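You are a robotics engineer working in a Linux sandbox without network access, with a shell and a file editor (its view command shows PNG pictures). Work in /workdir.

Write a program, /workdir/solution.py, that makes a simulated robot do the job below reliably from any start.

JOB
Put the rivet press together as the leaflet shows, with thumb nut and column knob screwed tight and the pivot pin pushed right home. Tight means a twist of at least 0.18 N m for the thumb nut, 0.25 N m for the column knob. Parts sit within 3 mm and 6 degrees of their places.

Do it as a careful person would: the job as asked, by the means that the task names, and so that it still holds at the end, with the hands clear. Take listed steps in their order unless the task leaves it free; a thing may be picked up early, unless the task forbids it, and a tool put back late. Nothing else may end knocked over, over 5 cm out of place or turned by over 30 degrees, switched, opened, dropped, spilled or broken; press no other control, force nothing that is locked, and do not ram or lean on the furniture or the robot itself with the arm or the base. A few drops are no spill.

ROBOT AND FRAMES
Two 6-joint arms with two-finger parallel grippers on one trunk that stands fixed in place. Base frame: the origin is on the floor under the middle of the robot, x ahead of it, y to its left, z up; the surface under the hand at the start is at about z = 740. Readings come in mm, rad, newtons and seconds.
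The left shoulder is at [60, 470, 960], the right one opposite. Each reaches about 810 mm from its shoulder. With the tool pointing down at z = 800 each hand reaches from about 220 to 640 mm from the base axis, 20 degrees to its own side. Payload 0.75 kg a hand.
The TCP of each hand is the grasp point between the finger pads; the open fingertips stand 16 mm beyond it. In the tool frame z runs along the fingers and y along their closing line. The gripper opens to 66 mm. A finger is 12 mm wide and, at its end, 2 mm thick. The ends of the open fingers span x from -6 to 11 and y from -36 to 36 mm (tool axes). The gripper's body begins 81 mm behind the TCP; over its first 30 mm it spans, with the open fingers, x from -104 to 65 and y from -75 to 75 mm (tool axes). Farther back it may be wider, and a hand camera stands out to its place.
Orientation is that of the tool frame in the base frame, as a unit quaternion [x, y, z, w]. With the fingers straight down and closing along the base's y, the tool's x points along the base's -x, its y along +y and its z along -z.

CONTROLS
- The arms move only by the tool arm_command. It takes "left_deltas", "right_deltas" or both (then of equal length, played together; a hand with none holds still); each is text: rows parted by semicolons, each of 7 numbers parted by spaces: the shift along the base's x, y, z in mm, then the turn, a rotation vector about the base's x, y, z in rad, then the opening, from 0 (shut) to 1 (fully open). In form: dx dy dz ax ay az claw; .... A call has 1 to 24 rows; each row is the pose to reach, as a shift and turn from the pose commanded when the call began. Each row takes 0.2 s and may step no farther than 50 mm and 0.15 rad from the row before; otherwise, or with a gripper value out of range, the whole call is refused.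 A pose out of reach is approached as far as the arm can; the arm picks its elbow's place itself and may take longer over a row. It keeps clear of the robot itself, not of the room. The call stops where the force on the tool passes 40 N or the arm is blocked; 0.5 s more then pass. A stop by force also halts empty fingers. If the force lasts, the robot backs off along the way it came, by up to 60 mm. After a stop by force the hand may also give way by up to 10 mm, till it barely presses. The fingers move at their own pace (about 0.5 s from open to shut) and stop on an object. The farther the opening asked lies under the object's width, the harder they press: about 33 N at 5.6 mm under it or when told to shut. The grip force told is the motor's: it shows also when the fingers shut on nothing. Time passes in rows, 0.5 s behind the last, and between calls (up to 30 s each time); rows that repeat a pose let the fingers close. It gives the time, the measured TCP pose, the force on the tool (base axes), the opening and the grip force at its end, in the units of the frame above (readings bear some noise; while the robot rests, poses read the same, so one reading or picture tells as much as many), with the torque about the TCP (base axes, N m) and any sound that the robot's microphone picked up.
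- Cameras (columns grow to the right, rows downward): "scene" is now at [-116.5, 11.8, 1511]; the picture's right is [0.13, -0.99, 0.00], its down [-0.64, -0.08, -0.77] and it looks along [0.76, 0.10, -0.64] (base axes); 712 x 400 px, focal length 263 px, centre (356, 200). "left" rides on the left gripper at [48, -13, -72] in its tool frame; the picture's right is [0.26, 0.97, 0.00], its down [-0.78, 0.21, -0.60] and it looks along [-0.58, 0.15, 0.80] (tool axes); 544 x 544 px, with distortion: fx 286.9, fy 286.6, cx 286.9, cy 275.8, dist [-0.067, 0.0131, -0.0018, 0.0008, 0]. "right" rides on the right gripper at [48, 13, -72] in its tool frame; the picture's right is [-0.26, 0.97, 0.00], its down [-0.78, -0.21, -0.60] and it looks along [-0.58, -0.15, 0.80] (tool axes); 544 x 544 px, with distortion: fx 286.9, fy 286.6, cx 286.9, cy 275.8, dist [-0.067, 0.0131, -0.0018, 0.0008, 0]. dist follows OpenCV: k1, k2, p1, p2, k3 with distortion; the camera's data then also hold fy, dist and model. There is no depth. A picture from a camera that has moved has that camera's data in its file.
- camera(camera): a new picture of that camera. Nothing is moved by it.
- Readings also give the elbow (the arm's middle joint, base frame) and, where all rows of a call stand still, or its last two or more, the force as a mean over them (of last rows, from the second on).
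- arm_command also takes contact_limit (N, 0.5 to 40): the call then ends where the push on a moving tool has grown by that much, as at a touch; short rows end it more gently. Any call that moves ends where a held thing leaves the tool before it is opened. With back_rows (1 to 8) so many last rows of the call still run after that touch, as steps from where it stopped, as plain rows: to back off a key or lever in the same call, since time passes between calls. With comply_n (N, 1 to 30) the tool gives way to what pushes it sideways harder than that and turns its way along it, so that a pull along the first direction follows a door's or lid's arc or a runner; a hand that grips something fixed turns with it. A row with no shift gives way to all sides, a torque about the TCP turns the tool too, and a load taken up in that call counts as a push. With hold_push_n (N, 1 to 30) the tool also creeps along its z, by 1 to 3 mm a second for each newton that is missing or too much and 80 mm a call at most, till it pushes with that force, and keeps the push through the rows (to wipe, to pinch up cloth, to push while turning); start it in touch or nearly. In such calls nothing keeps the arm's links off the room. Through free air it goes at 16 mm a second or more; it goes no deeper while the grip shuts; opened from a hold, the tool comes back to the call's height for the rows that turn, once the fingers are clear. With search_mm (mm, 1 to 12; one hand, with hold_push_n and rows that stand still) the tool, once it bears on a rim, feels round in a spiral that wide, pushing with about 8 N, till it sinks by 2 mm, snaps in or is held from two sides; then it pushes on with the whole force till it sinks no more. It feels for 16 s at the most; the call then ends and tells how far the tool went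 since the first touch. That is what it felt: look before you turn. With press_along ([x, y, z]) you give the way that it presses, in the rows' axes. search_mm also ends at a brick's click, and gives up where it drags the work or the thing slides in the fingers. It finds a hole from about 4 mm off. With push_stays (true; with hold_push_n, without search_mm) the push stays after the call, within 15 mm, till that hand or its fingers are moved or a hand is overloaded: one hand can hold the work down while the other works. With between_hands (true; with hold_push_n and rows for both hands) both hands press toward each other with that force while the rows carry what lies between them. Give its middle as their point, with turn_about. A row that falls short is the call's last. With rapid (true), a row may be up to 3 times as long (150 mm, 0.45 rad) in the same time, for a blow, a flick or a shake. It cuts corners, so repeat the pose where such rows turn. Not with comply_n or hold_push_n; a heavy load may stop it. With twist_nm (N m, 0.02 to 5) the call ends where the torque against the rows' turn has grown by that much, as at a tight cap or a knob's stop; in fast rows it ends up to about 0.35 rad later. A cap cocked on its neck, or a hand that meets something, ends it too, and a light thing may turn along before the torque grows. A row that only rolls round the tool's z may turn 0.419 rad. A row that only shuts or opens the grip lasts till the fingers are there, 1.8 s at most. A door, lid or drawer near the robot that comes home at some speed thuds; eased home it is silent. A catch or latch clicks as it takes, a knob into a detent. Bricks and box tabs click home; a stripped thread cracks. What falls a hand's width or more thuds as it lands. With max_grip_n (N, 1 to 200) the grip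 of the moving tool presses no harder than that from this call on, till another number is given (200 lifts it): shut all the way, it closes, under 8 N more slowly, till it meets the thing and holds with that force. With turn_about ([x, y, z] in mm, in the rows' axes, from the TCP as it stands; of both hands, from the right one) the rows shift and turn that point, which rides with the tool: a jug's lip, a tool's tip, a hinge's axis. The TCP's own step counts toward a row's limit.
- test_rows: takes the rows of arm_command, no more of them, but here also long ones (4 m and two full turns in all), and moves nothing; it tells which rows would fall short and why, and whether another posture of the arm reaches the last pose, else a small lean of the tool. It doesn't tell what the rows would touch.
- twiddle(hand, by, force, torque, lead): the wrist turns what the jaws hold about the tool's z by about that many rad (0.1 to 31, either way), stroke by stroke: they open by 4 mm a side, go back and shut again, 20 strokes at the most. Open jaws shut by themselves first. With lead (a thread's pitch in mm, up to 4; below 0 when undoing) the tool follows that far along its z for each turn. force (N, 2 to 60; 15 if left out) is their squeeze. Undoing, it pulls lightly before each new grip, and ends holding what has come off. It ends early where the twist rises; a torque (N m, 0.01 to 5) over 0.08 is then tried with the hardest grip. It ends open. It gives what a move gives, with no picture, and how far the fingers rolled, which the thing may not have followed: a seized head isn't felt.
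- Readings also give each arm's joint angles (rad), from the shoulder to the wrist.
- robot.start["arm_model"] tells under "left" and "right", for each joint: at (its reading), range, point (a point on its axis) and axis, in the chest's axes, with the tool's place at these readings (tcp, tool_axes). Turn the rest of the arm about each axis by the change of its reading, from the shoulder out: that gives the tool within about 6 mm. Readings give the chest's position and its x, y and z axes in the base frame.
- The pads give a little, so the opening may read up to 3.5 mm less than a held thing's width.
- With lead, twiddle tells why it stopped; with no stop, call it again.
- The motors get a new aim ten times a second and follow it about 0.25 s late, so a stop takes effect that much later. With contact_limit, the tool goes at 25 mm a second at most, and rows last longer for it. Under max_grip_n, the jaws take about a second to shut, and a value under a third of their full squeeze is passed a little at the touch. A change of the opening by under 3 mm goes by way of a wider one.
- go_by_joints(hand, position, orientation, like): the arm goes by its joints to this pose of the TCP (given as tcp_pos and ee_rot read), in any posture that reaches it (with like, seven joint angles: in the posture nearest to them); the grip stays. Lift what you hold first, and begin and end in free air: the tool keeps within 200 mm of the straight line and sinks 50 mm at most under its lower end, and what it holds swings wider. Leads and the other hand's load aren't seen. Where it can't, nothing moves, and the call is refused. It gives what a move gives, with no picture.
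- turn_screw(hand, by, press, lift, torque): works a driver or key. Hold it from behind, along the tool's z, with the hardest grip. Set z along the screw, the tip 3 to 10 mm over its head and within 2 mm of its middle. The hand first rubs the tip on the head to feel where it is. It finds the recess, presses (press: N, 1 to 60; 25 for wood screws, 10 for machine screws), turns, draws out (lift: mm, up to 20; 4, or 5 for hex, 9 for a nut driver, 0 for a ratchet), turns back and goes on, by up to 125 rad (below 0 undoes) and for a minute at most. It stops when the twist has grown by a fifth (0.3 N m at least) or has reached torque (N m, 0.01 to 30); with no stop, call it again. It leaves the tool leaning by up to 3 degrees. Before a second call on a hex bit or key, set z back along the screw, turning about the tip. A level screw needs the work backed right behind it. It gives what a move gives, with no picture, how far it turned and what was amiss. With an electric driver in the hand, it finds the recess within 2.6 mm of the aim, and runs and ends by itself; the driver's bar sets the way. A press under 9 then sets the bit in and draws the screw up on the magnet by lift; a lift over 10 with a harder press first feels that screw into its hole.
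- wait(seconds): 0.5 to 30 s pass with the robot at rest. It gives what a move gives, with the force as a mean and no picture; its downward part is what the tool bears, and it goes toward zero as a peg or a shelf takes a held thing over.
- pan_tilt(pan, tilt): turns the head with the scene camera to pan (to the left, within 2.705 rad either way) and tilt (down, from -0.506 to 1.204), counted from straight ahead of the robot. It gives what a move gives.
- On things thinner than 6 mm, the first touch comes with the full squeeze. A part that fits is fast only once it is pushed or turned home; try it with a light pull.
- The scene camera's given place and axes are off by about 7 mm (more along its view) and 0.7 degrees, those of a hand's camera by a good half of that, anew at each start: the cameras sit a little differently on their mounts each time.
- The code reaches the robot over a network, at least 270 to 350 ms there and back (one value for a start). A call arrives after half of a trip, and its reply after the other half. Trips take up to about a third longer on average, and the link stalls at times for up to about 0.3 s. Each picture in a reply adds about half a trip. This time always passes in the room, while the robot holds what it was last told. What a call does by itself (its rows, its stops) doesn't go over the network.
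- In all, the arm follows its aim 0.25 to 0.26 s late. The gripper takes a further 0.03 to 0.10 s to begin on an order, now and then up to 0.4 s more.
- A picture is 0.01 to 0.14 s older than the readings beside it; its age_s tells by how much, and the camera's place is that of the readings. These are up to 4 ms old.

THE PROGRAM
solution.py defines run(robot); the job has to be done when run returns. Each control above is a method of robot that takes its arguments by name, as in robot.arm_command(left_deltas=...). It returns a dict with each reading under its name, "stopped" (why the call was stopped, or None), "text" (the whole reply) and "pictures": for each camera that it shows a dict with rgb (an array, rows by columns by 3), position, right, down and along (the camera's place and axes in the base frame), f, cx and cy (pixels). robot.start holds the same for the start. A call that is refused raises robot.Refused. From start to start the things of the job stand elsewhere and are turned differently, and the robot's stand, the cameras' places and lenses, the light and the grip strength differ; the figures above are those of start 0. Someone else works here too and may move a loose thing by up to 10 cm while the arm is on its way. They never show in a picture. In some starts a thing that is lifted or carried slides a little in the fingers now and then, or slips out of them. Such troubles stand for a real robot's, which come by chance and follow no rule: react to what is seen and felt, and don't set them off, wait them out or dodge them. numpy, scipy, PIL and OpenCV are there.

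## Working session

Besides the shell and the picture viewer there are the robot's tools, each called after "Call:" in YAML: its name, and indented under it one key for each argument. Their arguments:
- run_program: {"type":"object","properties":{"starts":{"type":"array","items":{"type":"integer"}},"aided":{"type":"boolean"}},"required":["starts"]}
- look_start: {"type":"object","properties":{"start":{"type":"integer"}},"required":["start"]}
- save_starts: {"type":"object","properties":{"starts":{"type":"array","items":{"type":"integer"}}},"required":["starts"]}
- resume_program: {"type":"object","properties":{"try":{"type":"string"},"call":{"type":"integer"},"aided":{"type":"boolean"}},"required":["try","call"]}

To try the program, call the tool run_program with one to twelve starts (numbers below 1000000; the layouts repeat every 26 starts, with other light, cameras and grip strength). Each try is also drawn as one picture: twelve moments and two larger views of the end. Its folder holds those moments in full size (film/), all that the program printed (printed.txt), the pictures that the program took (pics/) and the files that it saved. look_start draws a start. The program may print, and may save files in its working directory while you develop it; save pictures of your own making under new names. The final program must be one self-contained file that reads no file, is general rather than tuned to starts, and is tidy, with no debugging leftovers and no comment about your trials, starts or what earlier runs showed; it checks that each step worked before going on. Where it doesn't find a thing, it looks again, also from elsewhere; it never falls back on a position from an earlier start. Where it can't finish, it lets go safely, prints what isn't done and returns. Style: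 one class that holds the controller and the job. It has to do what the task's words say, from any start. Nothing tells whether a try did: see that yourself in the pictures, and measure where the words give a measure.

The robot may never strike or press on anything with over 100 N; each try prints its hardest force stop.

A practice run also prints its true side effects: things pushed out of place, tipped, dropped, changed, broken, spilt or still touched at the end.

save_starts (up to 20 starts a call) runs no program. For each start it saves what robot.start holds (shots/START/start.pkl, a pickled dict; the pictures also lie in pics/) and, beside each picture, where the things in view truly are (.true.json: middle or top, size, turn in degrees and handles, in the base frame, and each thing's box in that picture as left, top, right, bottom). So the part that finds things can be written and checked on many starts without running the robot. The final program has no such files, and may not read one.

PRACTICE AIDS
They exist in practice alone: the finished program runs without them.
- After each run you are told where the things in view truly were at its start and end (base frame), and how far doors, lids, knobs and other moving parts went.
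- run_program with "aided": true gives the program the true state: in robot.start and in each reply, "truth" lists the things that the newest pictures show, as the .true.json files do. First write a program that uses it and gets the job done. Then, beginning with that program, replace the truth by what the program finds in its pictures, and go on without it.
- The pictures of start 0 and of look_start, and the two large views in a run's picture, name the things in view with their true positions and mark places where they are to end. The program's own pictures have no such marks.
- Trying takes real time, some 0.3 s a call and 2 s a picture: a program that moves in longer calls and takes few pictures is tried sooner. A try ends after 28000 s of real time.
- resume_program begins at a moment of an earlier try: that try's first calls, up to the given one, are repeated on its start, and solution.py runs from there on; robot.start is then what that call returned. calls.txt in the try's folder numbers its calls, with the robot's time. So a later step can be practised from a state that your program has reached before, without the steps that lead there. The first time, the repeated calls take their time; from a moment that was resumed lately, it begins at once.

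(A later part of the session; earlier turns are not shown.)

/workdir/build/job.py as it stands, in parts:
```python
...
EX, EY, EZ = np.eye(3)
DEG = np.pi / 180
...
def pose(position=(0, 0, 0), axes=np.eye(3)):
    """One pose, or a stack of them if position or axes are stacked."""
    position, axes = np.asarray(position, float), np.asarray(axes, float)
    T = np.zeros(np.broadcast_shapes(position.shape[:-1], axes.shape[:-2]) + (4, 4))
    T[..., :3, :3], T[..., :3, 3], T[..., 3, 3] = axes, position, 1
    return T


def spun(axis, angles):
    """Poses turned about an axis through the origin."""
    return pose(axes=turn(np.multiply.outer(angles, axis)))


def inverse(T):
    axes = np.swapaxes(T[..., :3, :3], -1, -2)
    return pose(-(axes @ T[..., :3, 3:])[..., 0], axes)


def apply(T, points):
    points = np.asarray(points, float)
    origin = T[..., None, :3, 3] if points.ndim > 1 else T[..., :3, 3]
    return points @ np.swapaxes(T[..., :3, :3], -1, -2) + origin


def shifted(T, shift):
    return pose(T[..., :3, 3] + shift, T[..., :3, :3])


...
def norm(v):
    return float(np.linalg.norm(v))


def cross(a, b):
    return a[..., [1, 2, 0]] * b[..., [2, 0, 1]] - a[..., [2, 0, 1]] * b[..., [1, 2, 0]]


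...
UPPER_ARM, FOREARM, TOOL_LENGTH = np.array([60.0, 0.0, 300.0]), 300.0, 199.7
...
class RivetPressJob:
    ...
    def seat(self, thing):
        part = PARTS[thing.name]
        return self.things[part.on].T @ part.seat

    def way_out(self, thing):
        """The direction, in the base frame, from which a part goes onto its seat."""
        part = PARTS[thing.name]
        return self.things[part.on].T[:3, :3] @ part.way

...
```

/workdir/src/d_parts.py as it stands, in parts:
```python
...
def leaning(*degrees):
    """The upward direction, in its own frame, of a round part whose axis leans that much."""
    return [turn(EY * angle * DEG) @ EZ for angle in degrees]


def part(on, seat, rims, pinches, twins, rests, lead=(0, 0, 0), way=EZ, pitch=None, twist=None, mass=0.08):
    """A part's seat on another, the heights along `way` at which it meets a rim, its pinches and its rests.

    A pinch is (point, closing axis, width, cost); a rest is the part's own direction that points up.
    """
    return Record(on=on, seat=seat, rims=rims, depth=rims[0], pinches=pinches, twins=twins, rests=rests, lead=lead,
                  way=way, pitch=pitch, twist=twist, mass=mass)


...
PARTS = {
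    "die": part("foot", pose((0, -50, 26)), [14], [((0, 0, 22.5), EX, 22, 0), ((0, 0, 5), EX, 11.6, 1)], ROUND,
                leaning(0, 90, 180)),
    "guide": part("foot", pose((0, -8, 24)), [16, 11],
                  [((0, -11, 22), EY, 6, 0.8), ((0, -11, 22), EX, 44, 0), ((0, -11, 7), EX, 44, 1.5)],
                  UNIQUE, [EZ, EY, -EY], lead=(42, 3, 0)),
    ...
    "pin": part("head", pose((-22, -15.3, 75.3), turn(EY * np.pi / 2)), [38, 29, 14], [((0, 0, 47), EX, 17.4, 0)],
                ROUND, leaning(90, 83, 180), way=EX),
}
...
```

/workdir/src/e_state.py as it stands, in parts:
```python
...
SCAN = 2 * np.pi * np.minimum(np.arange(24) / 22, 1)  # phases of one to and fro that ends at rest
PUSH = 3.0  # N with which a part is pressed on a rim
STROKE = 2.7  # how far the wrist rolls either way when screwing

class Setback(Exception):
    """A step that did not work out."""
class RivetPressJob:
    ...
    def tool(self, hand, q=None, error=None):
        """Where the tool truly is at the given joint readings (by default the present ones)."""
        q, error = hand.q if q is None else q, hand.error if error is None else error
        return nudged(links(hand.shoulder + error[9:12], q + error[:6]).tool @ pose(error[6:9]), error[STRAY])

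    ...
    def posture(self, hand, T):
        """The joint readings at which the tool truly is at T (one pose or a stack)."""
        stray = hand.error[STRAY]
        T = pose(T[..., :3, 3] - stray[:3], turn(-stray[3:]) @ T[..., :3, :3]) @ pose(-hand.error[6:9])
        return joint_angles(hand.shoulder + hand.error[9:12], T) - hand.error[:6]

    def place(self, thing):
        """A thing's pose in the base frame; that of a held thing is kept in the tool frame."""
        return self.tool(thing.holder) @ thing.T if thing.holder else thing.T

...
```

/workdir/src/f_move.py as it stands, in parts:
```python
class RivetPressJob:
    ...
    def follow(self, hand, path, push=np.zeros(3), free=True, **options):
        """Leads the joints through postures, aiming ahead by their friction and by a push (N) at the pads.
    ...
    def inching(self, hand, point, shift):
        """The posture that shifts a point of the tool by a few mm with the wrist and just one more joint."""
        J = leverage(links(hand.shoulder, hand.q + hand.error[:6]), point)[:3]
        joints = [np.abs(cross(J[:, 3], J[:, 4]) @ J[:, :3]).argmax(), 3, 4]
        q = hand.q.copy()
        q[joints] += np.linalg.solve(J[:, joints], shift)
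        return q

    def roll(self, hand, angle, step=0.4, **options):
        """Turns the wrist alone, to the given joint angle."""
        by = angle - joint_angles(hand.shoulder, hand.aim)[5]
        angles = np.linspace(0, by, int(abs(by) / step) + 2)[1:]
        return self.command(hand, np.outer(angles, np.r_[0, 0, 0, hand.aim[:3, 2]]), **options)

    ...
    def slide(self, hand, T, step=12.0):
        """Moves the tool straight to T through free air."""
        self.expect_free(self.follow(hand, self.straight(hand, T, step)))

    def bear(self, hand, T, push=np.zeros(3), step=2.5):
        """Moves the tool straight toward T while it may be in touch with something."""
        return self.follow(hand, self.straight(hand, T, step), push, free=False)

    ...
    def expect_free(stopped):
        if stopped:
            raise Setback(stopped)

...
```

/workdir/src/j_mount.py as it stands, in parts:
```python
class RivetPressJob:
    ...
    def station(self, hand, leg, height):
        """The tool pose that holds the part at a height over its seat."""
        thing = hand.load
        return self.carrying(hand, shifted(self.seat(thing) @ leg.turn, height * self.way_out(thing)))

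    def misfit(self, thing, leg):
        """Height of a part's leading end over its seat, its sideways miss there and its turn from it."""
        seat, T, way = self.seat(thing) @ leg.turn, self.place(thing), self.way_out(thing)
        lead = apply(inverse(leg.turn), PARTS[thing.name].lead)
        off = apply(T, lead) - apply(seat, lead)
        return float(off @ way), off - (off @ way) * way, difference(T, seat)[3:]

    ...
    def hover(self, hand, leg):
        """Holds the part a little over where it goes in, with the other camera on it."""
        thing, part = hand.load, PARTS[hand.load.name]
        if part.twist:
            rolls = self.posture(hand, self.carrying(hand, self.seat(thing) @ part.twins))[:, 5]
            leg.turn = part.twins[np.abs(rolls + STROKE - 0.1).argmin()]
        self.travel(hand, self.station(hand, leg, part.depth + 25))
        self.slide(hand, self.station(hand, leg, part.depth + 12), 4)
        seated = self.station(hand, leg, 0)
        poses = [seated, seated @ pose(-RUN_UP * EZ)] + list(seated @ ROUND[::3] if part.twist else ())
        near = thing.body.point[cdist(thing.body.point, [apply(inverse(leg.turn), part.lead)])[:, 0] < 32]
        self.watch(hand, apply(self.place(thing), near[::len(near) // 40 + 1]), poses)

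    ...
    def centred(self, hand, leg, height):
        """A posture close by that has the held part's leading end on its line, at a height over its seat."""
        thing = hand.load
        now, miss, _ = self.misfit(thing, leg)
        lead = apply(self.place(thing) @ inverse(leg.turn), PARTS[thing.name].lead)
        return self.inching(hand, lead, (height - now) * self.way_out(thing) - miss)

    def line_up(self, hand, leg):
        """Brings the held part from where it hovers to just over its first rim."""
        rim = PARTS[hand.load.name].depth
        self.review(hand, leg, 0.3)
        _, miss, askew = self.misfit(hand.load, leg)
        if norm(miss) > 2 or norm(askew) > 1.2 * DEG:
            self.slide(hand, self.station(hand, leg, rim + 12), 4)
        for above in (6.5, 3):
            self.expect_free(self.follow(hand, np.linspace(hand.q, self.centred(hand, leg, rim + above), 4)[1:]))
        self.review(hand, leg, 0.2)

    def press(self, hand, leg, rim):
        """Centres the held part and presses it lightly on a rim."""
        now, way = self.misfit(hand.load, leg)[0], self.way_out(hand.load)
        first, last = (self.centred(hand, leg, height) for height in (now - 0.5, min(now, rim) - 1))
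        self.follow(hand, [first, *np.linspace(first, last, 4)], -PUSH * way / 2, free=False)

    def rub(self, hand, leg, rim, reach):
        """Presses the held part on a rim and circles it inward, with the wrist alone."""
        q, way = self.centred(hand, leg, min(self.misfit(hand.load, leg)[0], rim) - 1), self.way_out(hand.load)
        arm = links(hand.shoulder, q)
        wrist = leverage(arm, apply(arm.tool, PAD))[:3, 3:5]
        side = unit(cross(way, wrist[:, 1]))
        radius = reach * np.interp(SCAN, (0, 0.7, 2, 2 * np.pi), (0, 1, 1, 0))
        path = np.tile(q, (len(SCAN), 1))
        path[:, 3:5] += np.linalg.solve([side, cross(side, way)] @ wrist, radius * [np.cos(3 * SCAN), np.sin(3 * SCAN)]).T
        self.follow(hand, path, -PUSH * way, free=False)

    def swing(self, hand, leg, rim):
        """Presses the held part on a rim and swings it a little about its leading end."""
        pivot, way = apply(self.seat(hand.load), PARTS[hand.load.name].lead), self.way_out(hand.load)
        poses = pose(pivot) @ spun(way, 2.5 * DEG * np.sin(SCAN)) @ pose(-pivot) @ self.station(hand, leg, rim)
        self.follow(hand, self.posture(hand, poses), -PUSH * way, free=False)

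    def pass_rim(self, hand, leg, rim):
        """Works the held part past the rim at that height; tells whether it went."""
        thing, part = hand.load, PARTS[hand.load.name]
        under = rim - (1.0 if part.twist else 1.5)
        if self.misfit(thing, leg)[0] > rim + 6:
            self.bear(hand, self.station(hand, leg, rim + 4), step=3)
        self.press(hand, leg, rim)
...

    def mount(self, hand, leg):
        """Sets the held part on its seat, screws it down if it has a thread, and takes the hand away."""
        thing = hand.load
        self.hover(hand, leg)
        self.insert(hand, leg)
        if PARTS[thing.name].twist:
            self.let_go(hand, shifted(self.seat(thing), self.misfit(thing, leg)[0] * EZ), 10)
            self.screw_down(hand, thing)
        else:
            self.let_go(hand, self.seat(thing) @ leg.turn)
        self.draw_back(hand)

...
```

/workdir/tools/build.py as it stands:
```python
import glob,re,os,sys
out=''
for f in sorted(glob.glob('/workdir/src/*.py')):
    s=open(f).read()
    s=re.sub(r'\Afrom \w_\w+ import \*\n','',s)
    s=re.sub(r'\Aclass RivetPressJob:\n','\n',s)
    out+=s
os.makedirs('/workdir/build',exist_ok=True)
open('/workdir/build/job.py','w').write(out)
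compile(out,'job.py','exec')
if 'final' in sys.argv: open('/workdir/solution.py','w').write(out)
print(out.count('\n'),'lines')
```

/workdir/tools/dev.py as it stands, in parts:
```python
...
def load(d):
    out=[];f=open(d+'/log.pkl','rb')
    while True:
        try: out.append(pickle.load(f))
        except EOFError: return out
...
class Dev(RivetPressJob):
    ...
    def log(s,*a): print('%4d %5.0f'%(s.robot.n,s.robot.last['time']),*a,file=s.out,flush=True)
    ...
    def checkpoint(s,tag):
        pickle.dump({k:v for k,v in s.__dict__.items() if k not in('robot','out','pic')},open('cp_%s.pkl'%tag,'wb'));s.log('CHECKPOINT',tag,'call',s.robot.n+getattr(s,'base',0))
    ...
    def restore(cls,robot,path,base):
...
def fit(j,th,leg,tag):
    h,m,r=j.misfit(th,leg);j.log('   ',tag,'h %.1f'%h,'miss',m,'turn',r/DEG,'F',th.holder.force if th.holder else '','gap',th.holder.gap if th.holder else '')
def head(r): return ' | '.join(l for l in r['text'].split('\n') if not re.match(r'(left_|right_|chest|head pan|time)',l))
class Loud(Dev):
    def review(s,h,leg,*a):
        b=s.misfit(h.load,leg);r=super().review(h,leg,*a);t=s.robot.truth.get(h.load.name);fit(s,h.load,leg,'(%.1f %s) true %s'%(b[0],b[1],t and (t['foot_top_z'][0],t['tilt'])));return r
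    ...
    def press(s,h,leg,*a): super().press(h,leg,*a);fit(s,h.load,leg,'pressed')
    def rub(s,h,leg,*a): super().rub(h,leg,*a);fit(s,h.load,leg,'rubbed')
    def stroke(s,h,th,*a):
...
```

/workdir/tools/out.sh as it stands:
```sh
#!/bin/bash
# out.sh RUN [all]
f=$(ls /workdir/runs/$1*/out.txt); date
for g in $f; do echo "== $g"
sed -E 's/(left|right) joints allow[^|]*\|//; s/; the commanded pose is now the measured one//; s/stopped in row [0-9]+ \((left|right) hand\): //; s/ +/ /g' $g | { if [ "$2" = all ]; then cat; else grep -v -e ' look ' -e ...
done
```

```bash
cd /workdir
python3 - <<'E'
s=open('src/j_mount.py').read()
a=s.index('    def line_up(self');b=s.index('    def mount(self')
s=s[:a]+'''    def line_up(self, hand, leg):
        """Brings the held part from where it hovers to just over its rim."""
        rim = PARTS[hand.load.name].depth
        self.review(hand, leg, 0.3)
        _, miss, askew = self.misfit(hand.load, leg)
        if norm(miss) > 2 or norm(askew) > 1.2 * DEG:
            self.slide(hand, self.station(hand, leg, rim + 11), 4)
        for above in (6.5, 3):
            self.expect_free(self.follow(hand, np.linspace(hand.q, self.centred(hand, leg, rim + above), 4)[1:]))
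        self.review(hand, leg, 0.2)

    def push(self, thing):
        return -PARTS[thing.name].push * self.way_out(thing)

    def rub(self, hand, leg, reach):
        """Presses the held part on and circles it inward, with the wrist alone."""
        q = self.centred(hand, leg, self.misfit(hand.load, leg)[0] - 1)
        radius = reach / TOOL_LENGTH * np.interp(SCAN, (0, 0.7, 2, 2 * np.pi), (0, 1, 1, 0))
        path = np.tile(q, (len(SCAN), 1))
        path[:, 3] += radius * np.cos(3 * SCAN) / np.sin(q[4])
        path[:, 4] += radius * np.sin(3 * SCAN)
        self.follow(hand, path, self.push(hand.load), free=False)

    def swing(self, hand, leg):
        """Presses the held part on and swings it a little about its leading end."""
        thing = hand.load
        pivot = pose(apply(self.seat(thing), PARTS[thing.name].lead))
        poses = (pivot @ spun(self.way_out(thing), 2.5 * DEG * np.sin(SCAN)) @ inverse(pivot)
                 @ self.station(hand, leg, self.misfit(thing, leg)[0] - 1))
        self.follow(hand, self.posture(hand, poses), self.push(thing), free=False)

    def enter(self, hand, leg):
        """Works the held part's leading end past its rim; tells whether it went."""
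        thing, part = hand.load, PARTS[hand.load.name]
        now, under = self.misfit(thing, leg)[0], part.depth - (1.0 if part.twist else 1.5)
        first, last = (self.centred(hand, leg, height) for height in (now - 0.5, min(now, part.depth) - 1))
        self.follow(hand, [first, *np.linspace(first, last, 4)], self.push(thing) / 2, free=False)
        for reach in (1.3, 2.2):
            if self.misfit(thing, leg)[0] > under:
                self.rub(hand, leg, reach)
            if self.review(hand, leg) < under and norm(self.misfit(thing, leg)[1]) < 4:
                return True
        return False

    def feed(self, hand, leg):
        """Moves the entered part on in short steps and works it past snags; tells whether it reached its seat."""
        thing, snags = hand.load, 0
        while snags < 4:
            goal = max(self.misfit(thing, leg)[0] - 7, 0)
            self.bear(hand, self.station(hand, leg, goal), self.push(thing) * (goal == 0), step=3)
            if self.misfit(thing, leg)[0] < goal + 4 and goal:
                continue
            if self.review(hand, leg) < 1.6:
                return True
            snags += 1
            if thing.name == "guide":
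                self.swing(hand, leg)
            else:
                self.rub(hand, leg, 1.8)
        return False

    def insert(self, hand, leg):
        """Works the held part onto its seat or its thread, backing off and lining up anew where it does not go."""
        part = PARTS[hand.load.name]
        for _ in range(7):
            self.line_up(hand, leg)
            if self.enter(hand, leg) and (self.catch_thread if part.twist else self.feed)(hand, leg):
                return
            rise = part.depth + 11 - self.misfit(hand.load, leg)[0]
            self.bear(hand, shifted(self.tool(hand), rise * self.way_out(hand.load)), step=4)
            if part.twist:
                self.roll(hand, 0.1 - STROKE)
        raise Setback("it does not go in")

'''+s[b:]
s=s.replace("part.depth + 12), 4)","part.depth + 11), 4)")
open('src/j_mount.py','w').write(s)
s=open('src/f_move.py').read()
s=s.replace('''        joints = [np.abs(cross(J[:, 3], J[:, 4]) @ J[:, :3]).argmax(), 3, 4]
        q = hand.q.copy()
        q[joints] += np.linalg.solve(J[:, joints], shift)
        return q
''','''        joints = [np.abs(cross(J[:, 3], J[:, 4]) @ J[:, :3]).argmax(), 3, 4]
        change = np.zeros(6)
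        change[joints] = np.linalg.solve(J[:, joints], shift)
        change[:3] *= norm(J[:, :3] @ change[:3]) > 0.7
        return hand.q + change
''')
open('src/f_move.py','w').write(s)
s=open('src/e_state.py').read()
s=s.replace("PUSH = 3.0  # N with which a part is pressed on a rim\n","")
open('src/e_state.py','w').write(s)
s=open('src/d_parts.py').read()
s=s.replace('''def part(on, seat, rims, pinches, twins, rests, lead=(0, 0, 0), way=EZ, pitch=None, twist=None, mass=0.08):
    """A part's seat on another, the heights along `way` at which it meets a rim, its pinches and its rests.
''','''def part(on, seat, depth, pinches, twins, rests, lead=(0, 0, 0), way=EZ, pitch=None, twist=None, mass=0.08, push=3.0):
    """A part's seat on another, how far out along `way` its point `lead` meets the rim, its pinches and its rests.
''').replace("rims=rims, depth=rims[0], pinches=pinches, twins=twins, rests=rests, lead=lead,\n                  way=way, pitch=pitch, twist=twist, mass=mass)","depth=depth, pinches=pinches, twins=twins, rests=rests, lead=lead, way=way,\n                  pitch=pitch, twist=twist, mass=mass, push=push)")
import re
s=re.sub(r'\), \[(\d+)(, \d+)*\],',r'), \1,',s)
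s=s.replace("leaning(90, 83, 180), way=EX)","leaning(90, 83, 180), way=EX, push=7.0)")
open('src/d_parts.py','w').write(s)
s=open('tools/dev.py').read()
import re
s=re.sub(r"    def (pass_rim|push_home|press)\(s.*\n","",s)
s=s.replace("    def rub(s,h,leg,*a): super()","""    def enter(s,h,leg): r=super().enter(h,leg);s.log('enter',r);return r
    def feed(s,h,leg): r=super().feed(h,leg);s.log('feed',r);return r
    def swing(s,h,leg): fit(s,h.load,leg,'pre-swing');super().swing(h,leg);fit(s,h.load,leg,'swung')
    def rub(s,h,leg,*a): fit(s,h.load,leg,'pre-rub');super()""")
open('tools/dev.py','w').write(s)
E
python3 tools/build.py; grep -n 'part("' src/d_parts.py | cut -c1-110
cat > solution.py <<'E'
import sys;sys.path[:0]=['/workdir/tools']
from dev import *
def run(robot):
    j=Loud.restore(robot,'/workdir/runs/038_start10/cp_pin.pkl',380)
    try:
        th=j.things['pin'];leg=j.leg;h=leg.hand;way=j.way_out(th)
        j.insert(h,leg)
        def go(d,f):
            j.follow(h,[j.inching(h,j.place(th)[:3,3],d*way)]*4,f*way,free=False);j.log('MOVE %.1f'%d,'FORCE',f,head(j.robot.last)[:100],'%.1f'%(h.force@way));j.review(h,leg);j.log('   pin',j.robot.truth['pin']['centre'],'head',j.robot.truth['head']['centre'],j.robot.truth['head']['tilt'])
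        go(1,1);go(1,3)
        for f in(8,13):
            go(-j.misfit(th,leg)[0]-.5,-f);go(1,1);go(1,3)
    except Exception: j.log(traceback.format_exc());j.checkpoint("fail")
E
```

```text
1545 lines
71:    "die": part("foot", pose((0, -50, 26)), 14, [((0, 0, 22.5), EX, 22, 0), ((0, 0, 5), EX, 11.6, 1)], ROUN
73:    "guide": part("foot", pose((0, -8, 24)), 16,
76:    "thumb nut": part("foot", pose((42, -5, 32)), 8, [((0, 0, 30), EX, 26.5, 0), ((0, 0, 12), EX, 14, 1)], 
78:    "spacer": part("foot", pose((0, 55, 24)), 92, [((0, 0, 48), EX, 36, 0), ((0, 0, 34), EX, 36, 0.2)],
80:    "head": part("foot", pose((0, 2.5, 88)), 28, [((0, -7, 52), EX, 32, 0), ((0, -15.3, 48), EY, 32.8, 1)],
82:    "knob": part("foot", pose((0, 55, 120)), 10, [((0, 0, 22), EX, 37.3, 0)], ROUND, leaning(0, 75, 90, 180
84:    "spring": part("head", pose((0, -52.5, 32)), 3, [((0, 0, 17), EX, 21, 0)], reversible(ROUND, 26.5),
86:    "ram": part("head", pose((0, -52.5, -19)), 77, [((0, 0, 85), EX, 24.5, 0), ((0, 0, 62), EX, 13.8, 0.5)]
88:    "lever": part("head", pose((0, -86.3, 63.3)), 24, [((0, 30, 18), EX, 13.6, 0)], UNIQUE, [EZ, EX, -EX],
90:    "pin": part("head", pose((-22, -15.3, 75.3), turn(EY * np.pi / 2)), 38, [((0, 0, 47), EX, 17.4, 0)],
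```

Call:
resume_program:
  try: "038_start10"
  call: 380
  aided: true

```text
start 10: the program ran to its end; ended at 890 s after 27 calls; force stops 0; side effects: press pin is still touched; picture: runs/041_start10/film.png
truly, at the start (base frame, mm): press foot middle [392.0, 72.0, 805.0], turned -117.0 degrees; brass die middle [408.0, 409.0, 754.0], turned 76.0 degrees; edge guide middle [383.0, 278.0, 756.0], turned -150.0 degrees; column spacer middle [467.0, 459.0, 781.0], turned -45.0 degrees; press head middle [607.0, 81.0, 784.0], turned -12.0 degrees; return spring middle [543.0, -99.0, 762.0], turned 127.0 degrees; press ram middle [496.0, -362.0, 785.0], turned -4.0 degrees; press lever middle [543.0, -245.0, 785.0], turned -90.0 degrees; pivot pin middle [478.0, -159.0, 765.0], turned 156.0 degrees; thumb nut middle [512.0, 250.0, 767.0], turned 138.0 degrees; column knob middle [569.0, 365.0, 764.0], turned 52.0 degrees; die board middle [554.0, 352.0, 750.0], turned -91.0 degrees; ram board middle [543.0, -170.0, 759.0], turned -90.0 degrees; leaflet middle [802.0, 151.0, 873.0], turned -89.0 degrees
truly, at the end (base frame, mm): press foot middle [392.0, 72.0, 805.0], turned -117.0 degrees; brass die middle [347.0, 95.0, 780.0], turned 34.0 degrees; edge guide middle [385.0, 76.0, 780.0], turned -116.0 degrees; column spacer middle [441.0, 47.0, 796.0], turned -27.0 degrees; press head middle [394.0, 72.0, 871.0], turned -117.0 degrees; return spring middle [347.0, 97.0, 871.0], turned 138.0 degrees; press ram middle [348.0, 96.0, 852.0], turned -100.0 degrees; press lever middle [316.0, 114.0, 922.0], turned -117.0 degrees; pivot pin middle [364.0, 50.0, 899.0], turned 123.0 degrees; thumb nut middle [369.0, 37.0, 790.0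], turned -16.0 degrees; column knob middle [569.0, 365.0, 764.0], turned 52.0 degrees; ram board middle [542.0, -169.0, 759.0], turned -90.0 degrees; die board middle [554.0, 352.0, 750.0], turned -91.0 degrees
```

```bash
cd /workdir && tools/out.sh 041
```

```text
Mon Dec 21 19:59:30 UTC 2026
== /workdir/runs/041_start10/out.txt
 0 832 CHECKPOINT pin call 380
 0 832 q [ 1. 0.5 1.3 -0. 0.9 -0.1]
 2 832 (49.7 [-2.1 1. 1.9]) true (894.0, 90) h 49.5 miss [-3. 1.5 2.9] turn [ 1.2 -0.6 1.2] F [-2.2 -4.3 -1.6] gap 16.4
 7 840 (42.1 [-0. 0. 0.2]) true (892.0, 91) h 42.2 miss [-0.1 0. 0.3] turn [ 1.4 -0.5 0. ] F [ 0.7 0.3 -0.6] gap 16.4
 8 843 pre-rub h 38.2 miss [ 0.4 -0.2 0.8] turn [ 2.2 -1. 0. ] F [-5.2 -8.6 1.4] gap 16.3
 9 849 rubbed h 36.5 miss [-0.5 0.3 -0.8] turn [ 2.5 -0.8 -0.1] F [-0.8 -2.4 -0.6] gap 16.3
 11 849 (36.5 [-0.5 0.3 -0.8]) true (889.0, 93) h 36.9 miss [-0.6 0.3 0.9] turn [ 3.7 -1.4 0.2] F [-0.8 -2.4 -0.6] gap 16.3
 11 849 pre-rub h 36.9 miss [-0.6 0.3 0.9] turn [ 3.7 -1.4 0.2] F [-0.8 -2.4 -0.6] gap 16.3
 12 856 rubbed h 34.1 miss [-0.5 0.2 1. ] turn [ 4.3 -1.9 0.1] F [-0.9 0.9 -0.4] gap 16.3
 14 856 (34.1 [-0.5 0.2 1. ]) true (888.0, 93) h 34.1 miss [-0.9 0.4 0.7] turn [ 4.1 -1.7 0.6] F [-0.9 0.9 -0.4] gap 16.3
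 14 856 enter True
 18 862 (27.4 [ 0.2 -0.1 -3.1]) true (890.0, 92) h 28.1 miss [-0.2 0.1 1.7] turn [ 3.9 -2.3 0.5] F [ -9.3 -15.6 -0.7] gap 16.3
 18 862 pre-rub h 28.1 miss [-0.2 0.1 1.7] turn [ 3.9 -2.3 0.5] F [ -9.3 -15.6 -0.7] gap 16.3
 19 870 rubbed h 27.7 miss [-0.3 0.2 0.4] turn [ 3.7 -2.4 0.7] F [ -7.2 -11.6 1.2] gap 16.3
 22 872 (26.7 [-0.1 0. -4.2]) true (889.0, 94) h 27.4 miss [ 0. -0. 1.2] turn [ 4.2 -3. 0. ] F [-11.5 -19. -0.5] gap 16.3
 22 872 pre-rub h 27.4 miss [ 0. -0. 1.2] turn [ 4.2 -3. 0. ] F [-11.5 -19. -0.5] gap 16.3
 23 880 rubbed h 27.4 miss [ 0.1 -0. -1.5] turn [ 3.8 -3. 0.3] F [ -6.8 -11.9 -0.3] gap 16.3
 26 882 (26.0 [ 0.3 -0.1 -4.7]) true (888.0, 94) h 27.4 miss [ 0.4 -0.2 1.1] turn [ 4.1 -2. -0.5] F [-11.9 -19.7 -2. ] gap 16.3
 26 882 pre-rub h 27.4 miss [ 0.4 -0.2 1.1] turn [ 4.1 -2. -0.5] F [-11.9 -19.7 -2. ] gap 16.3
 27 890 rubbed h 27.5 miss [-0.1 0.1 -3.3] turn [ 3.7 -1.6 -0.1] F [ -7.4 -12.8 -2.5] gap 16.3
 27 890 Traceback (most recent call last):
 File "solution.py", line 7, in run
 j.insert(h,leg)
 ~~~~~~~~^^^^^^^
 File "/workdir/tools/dev.py", line 123, in insert
 def insert(s,h,leg): s.leg=leg;s.checkpoint(h.load.name.replace(' ',''));s.log('q',h.q);super().insert(h,leg)
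 ~~~~~~~~~~~~~~^^^^^^^
 File "/workdir/build/job.py", line 1474, in insert
 if self.enter(hand, leg) and (self.catch_thread if part.twist else self.feed)(hand, leg):
 ~~~~~~~~~~~~~~~~~~~~~~~~~~~~~~~~~~~~~~~~~~~~~~~~^^^^^^^^^^^
 File "/workdir/tools/dev.py", line 128, in feed
 def feed(s,h,leg): r=super().feed(h,leg);s.log('feed',r);return r
 ~~~~~~~~~~~~^^^^^^^
 File "/workdir/build/job.py", line 1457, in feed
 self.bear(hand, self.station(hand, leg, goal), self.push(thing) * (goal == 0), step=3)
 ~~~~~~~~~^^^^^^^^^^^^^^^^^^^^^^^^^^^^^^^^^^^^^^^^^^^^^^^^^^^^^^^^^^^^^^^^^^^^^^^^^^^^^
 File "/workdir/build/job.py", line 999, in bear
 return self.follow(hand, self.straight(hand, T, step), push, free=False)
 ~~~~~~~~~~~~~^^^^^^^^^^^^^^^
 File "/workdir/build/job.py", line 990, in straight
 raise Setback("the arm does not reach that far")
job.Setback: the arm does not reach that far

 27 890 CHECKPOINT fail call 407
```

```bash
cd /workdir; wc -l src/*; ls tools runs | head -80
```

```text
      0 src/__pycache__
    279 src/a_geom.py
    203 src/b_see.py
    136 src/c_arm.py
    116 src/d_parts.py
    151 src/e_state.py
    228 src/f_move.py
     33 src/g_view.py
    121 src/h_plan.py
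     89 src/i_handle.py
    193 src/j_mount.py
   1549 total
runs:
002_start1
004_start1
005_start1
006_start24
007_start10
007_start20
007_start8
008_start20
009_start9
010_start15
011_start15
012_start15
013_start11
014_start11
015_start10
016_start10
017_start10
018_start10
019_start10
020_start10
021_start10
022_start10
023_start10
024_start10
025_start10
026_start10
027_start10
028_start10
029_start10
030_start10
031_start10
032_start10
033_start10
034_start10
035_start10
036_start10
037_start10
038_start10
039_start10
040_start10
041_start10

tools:
__pycache__
build.py
dev.py
dimfit.py
ex.py
fr.py
jl.py
jq.py
kin.py
lay.py
old
out.sh
rows.py
sheet.py
show.py
torq.py
truths.pywc: src/__pycache__: Is a directory
```

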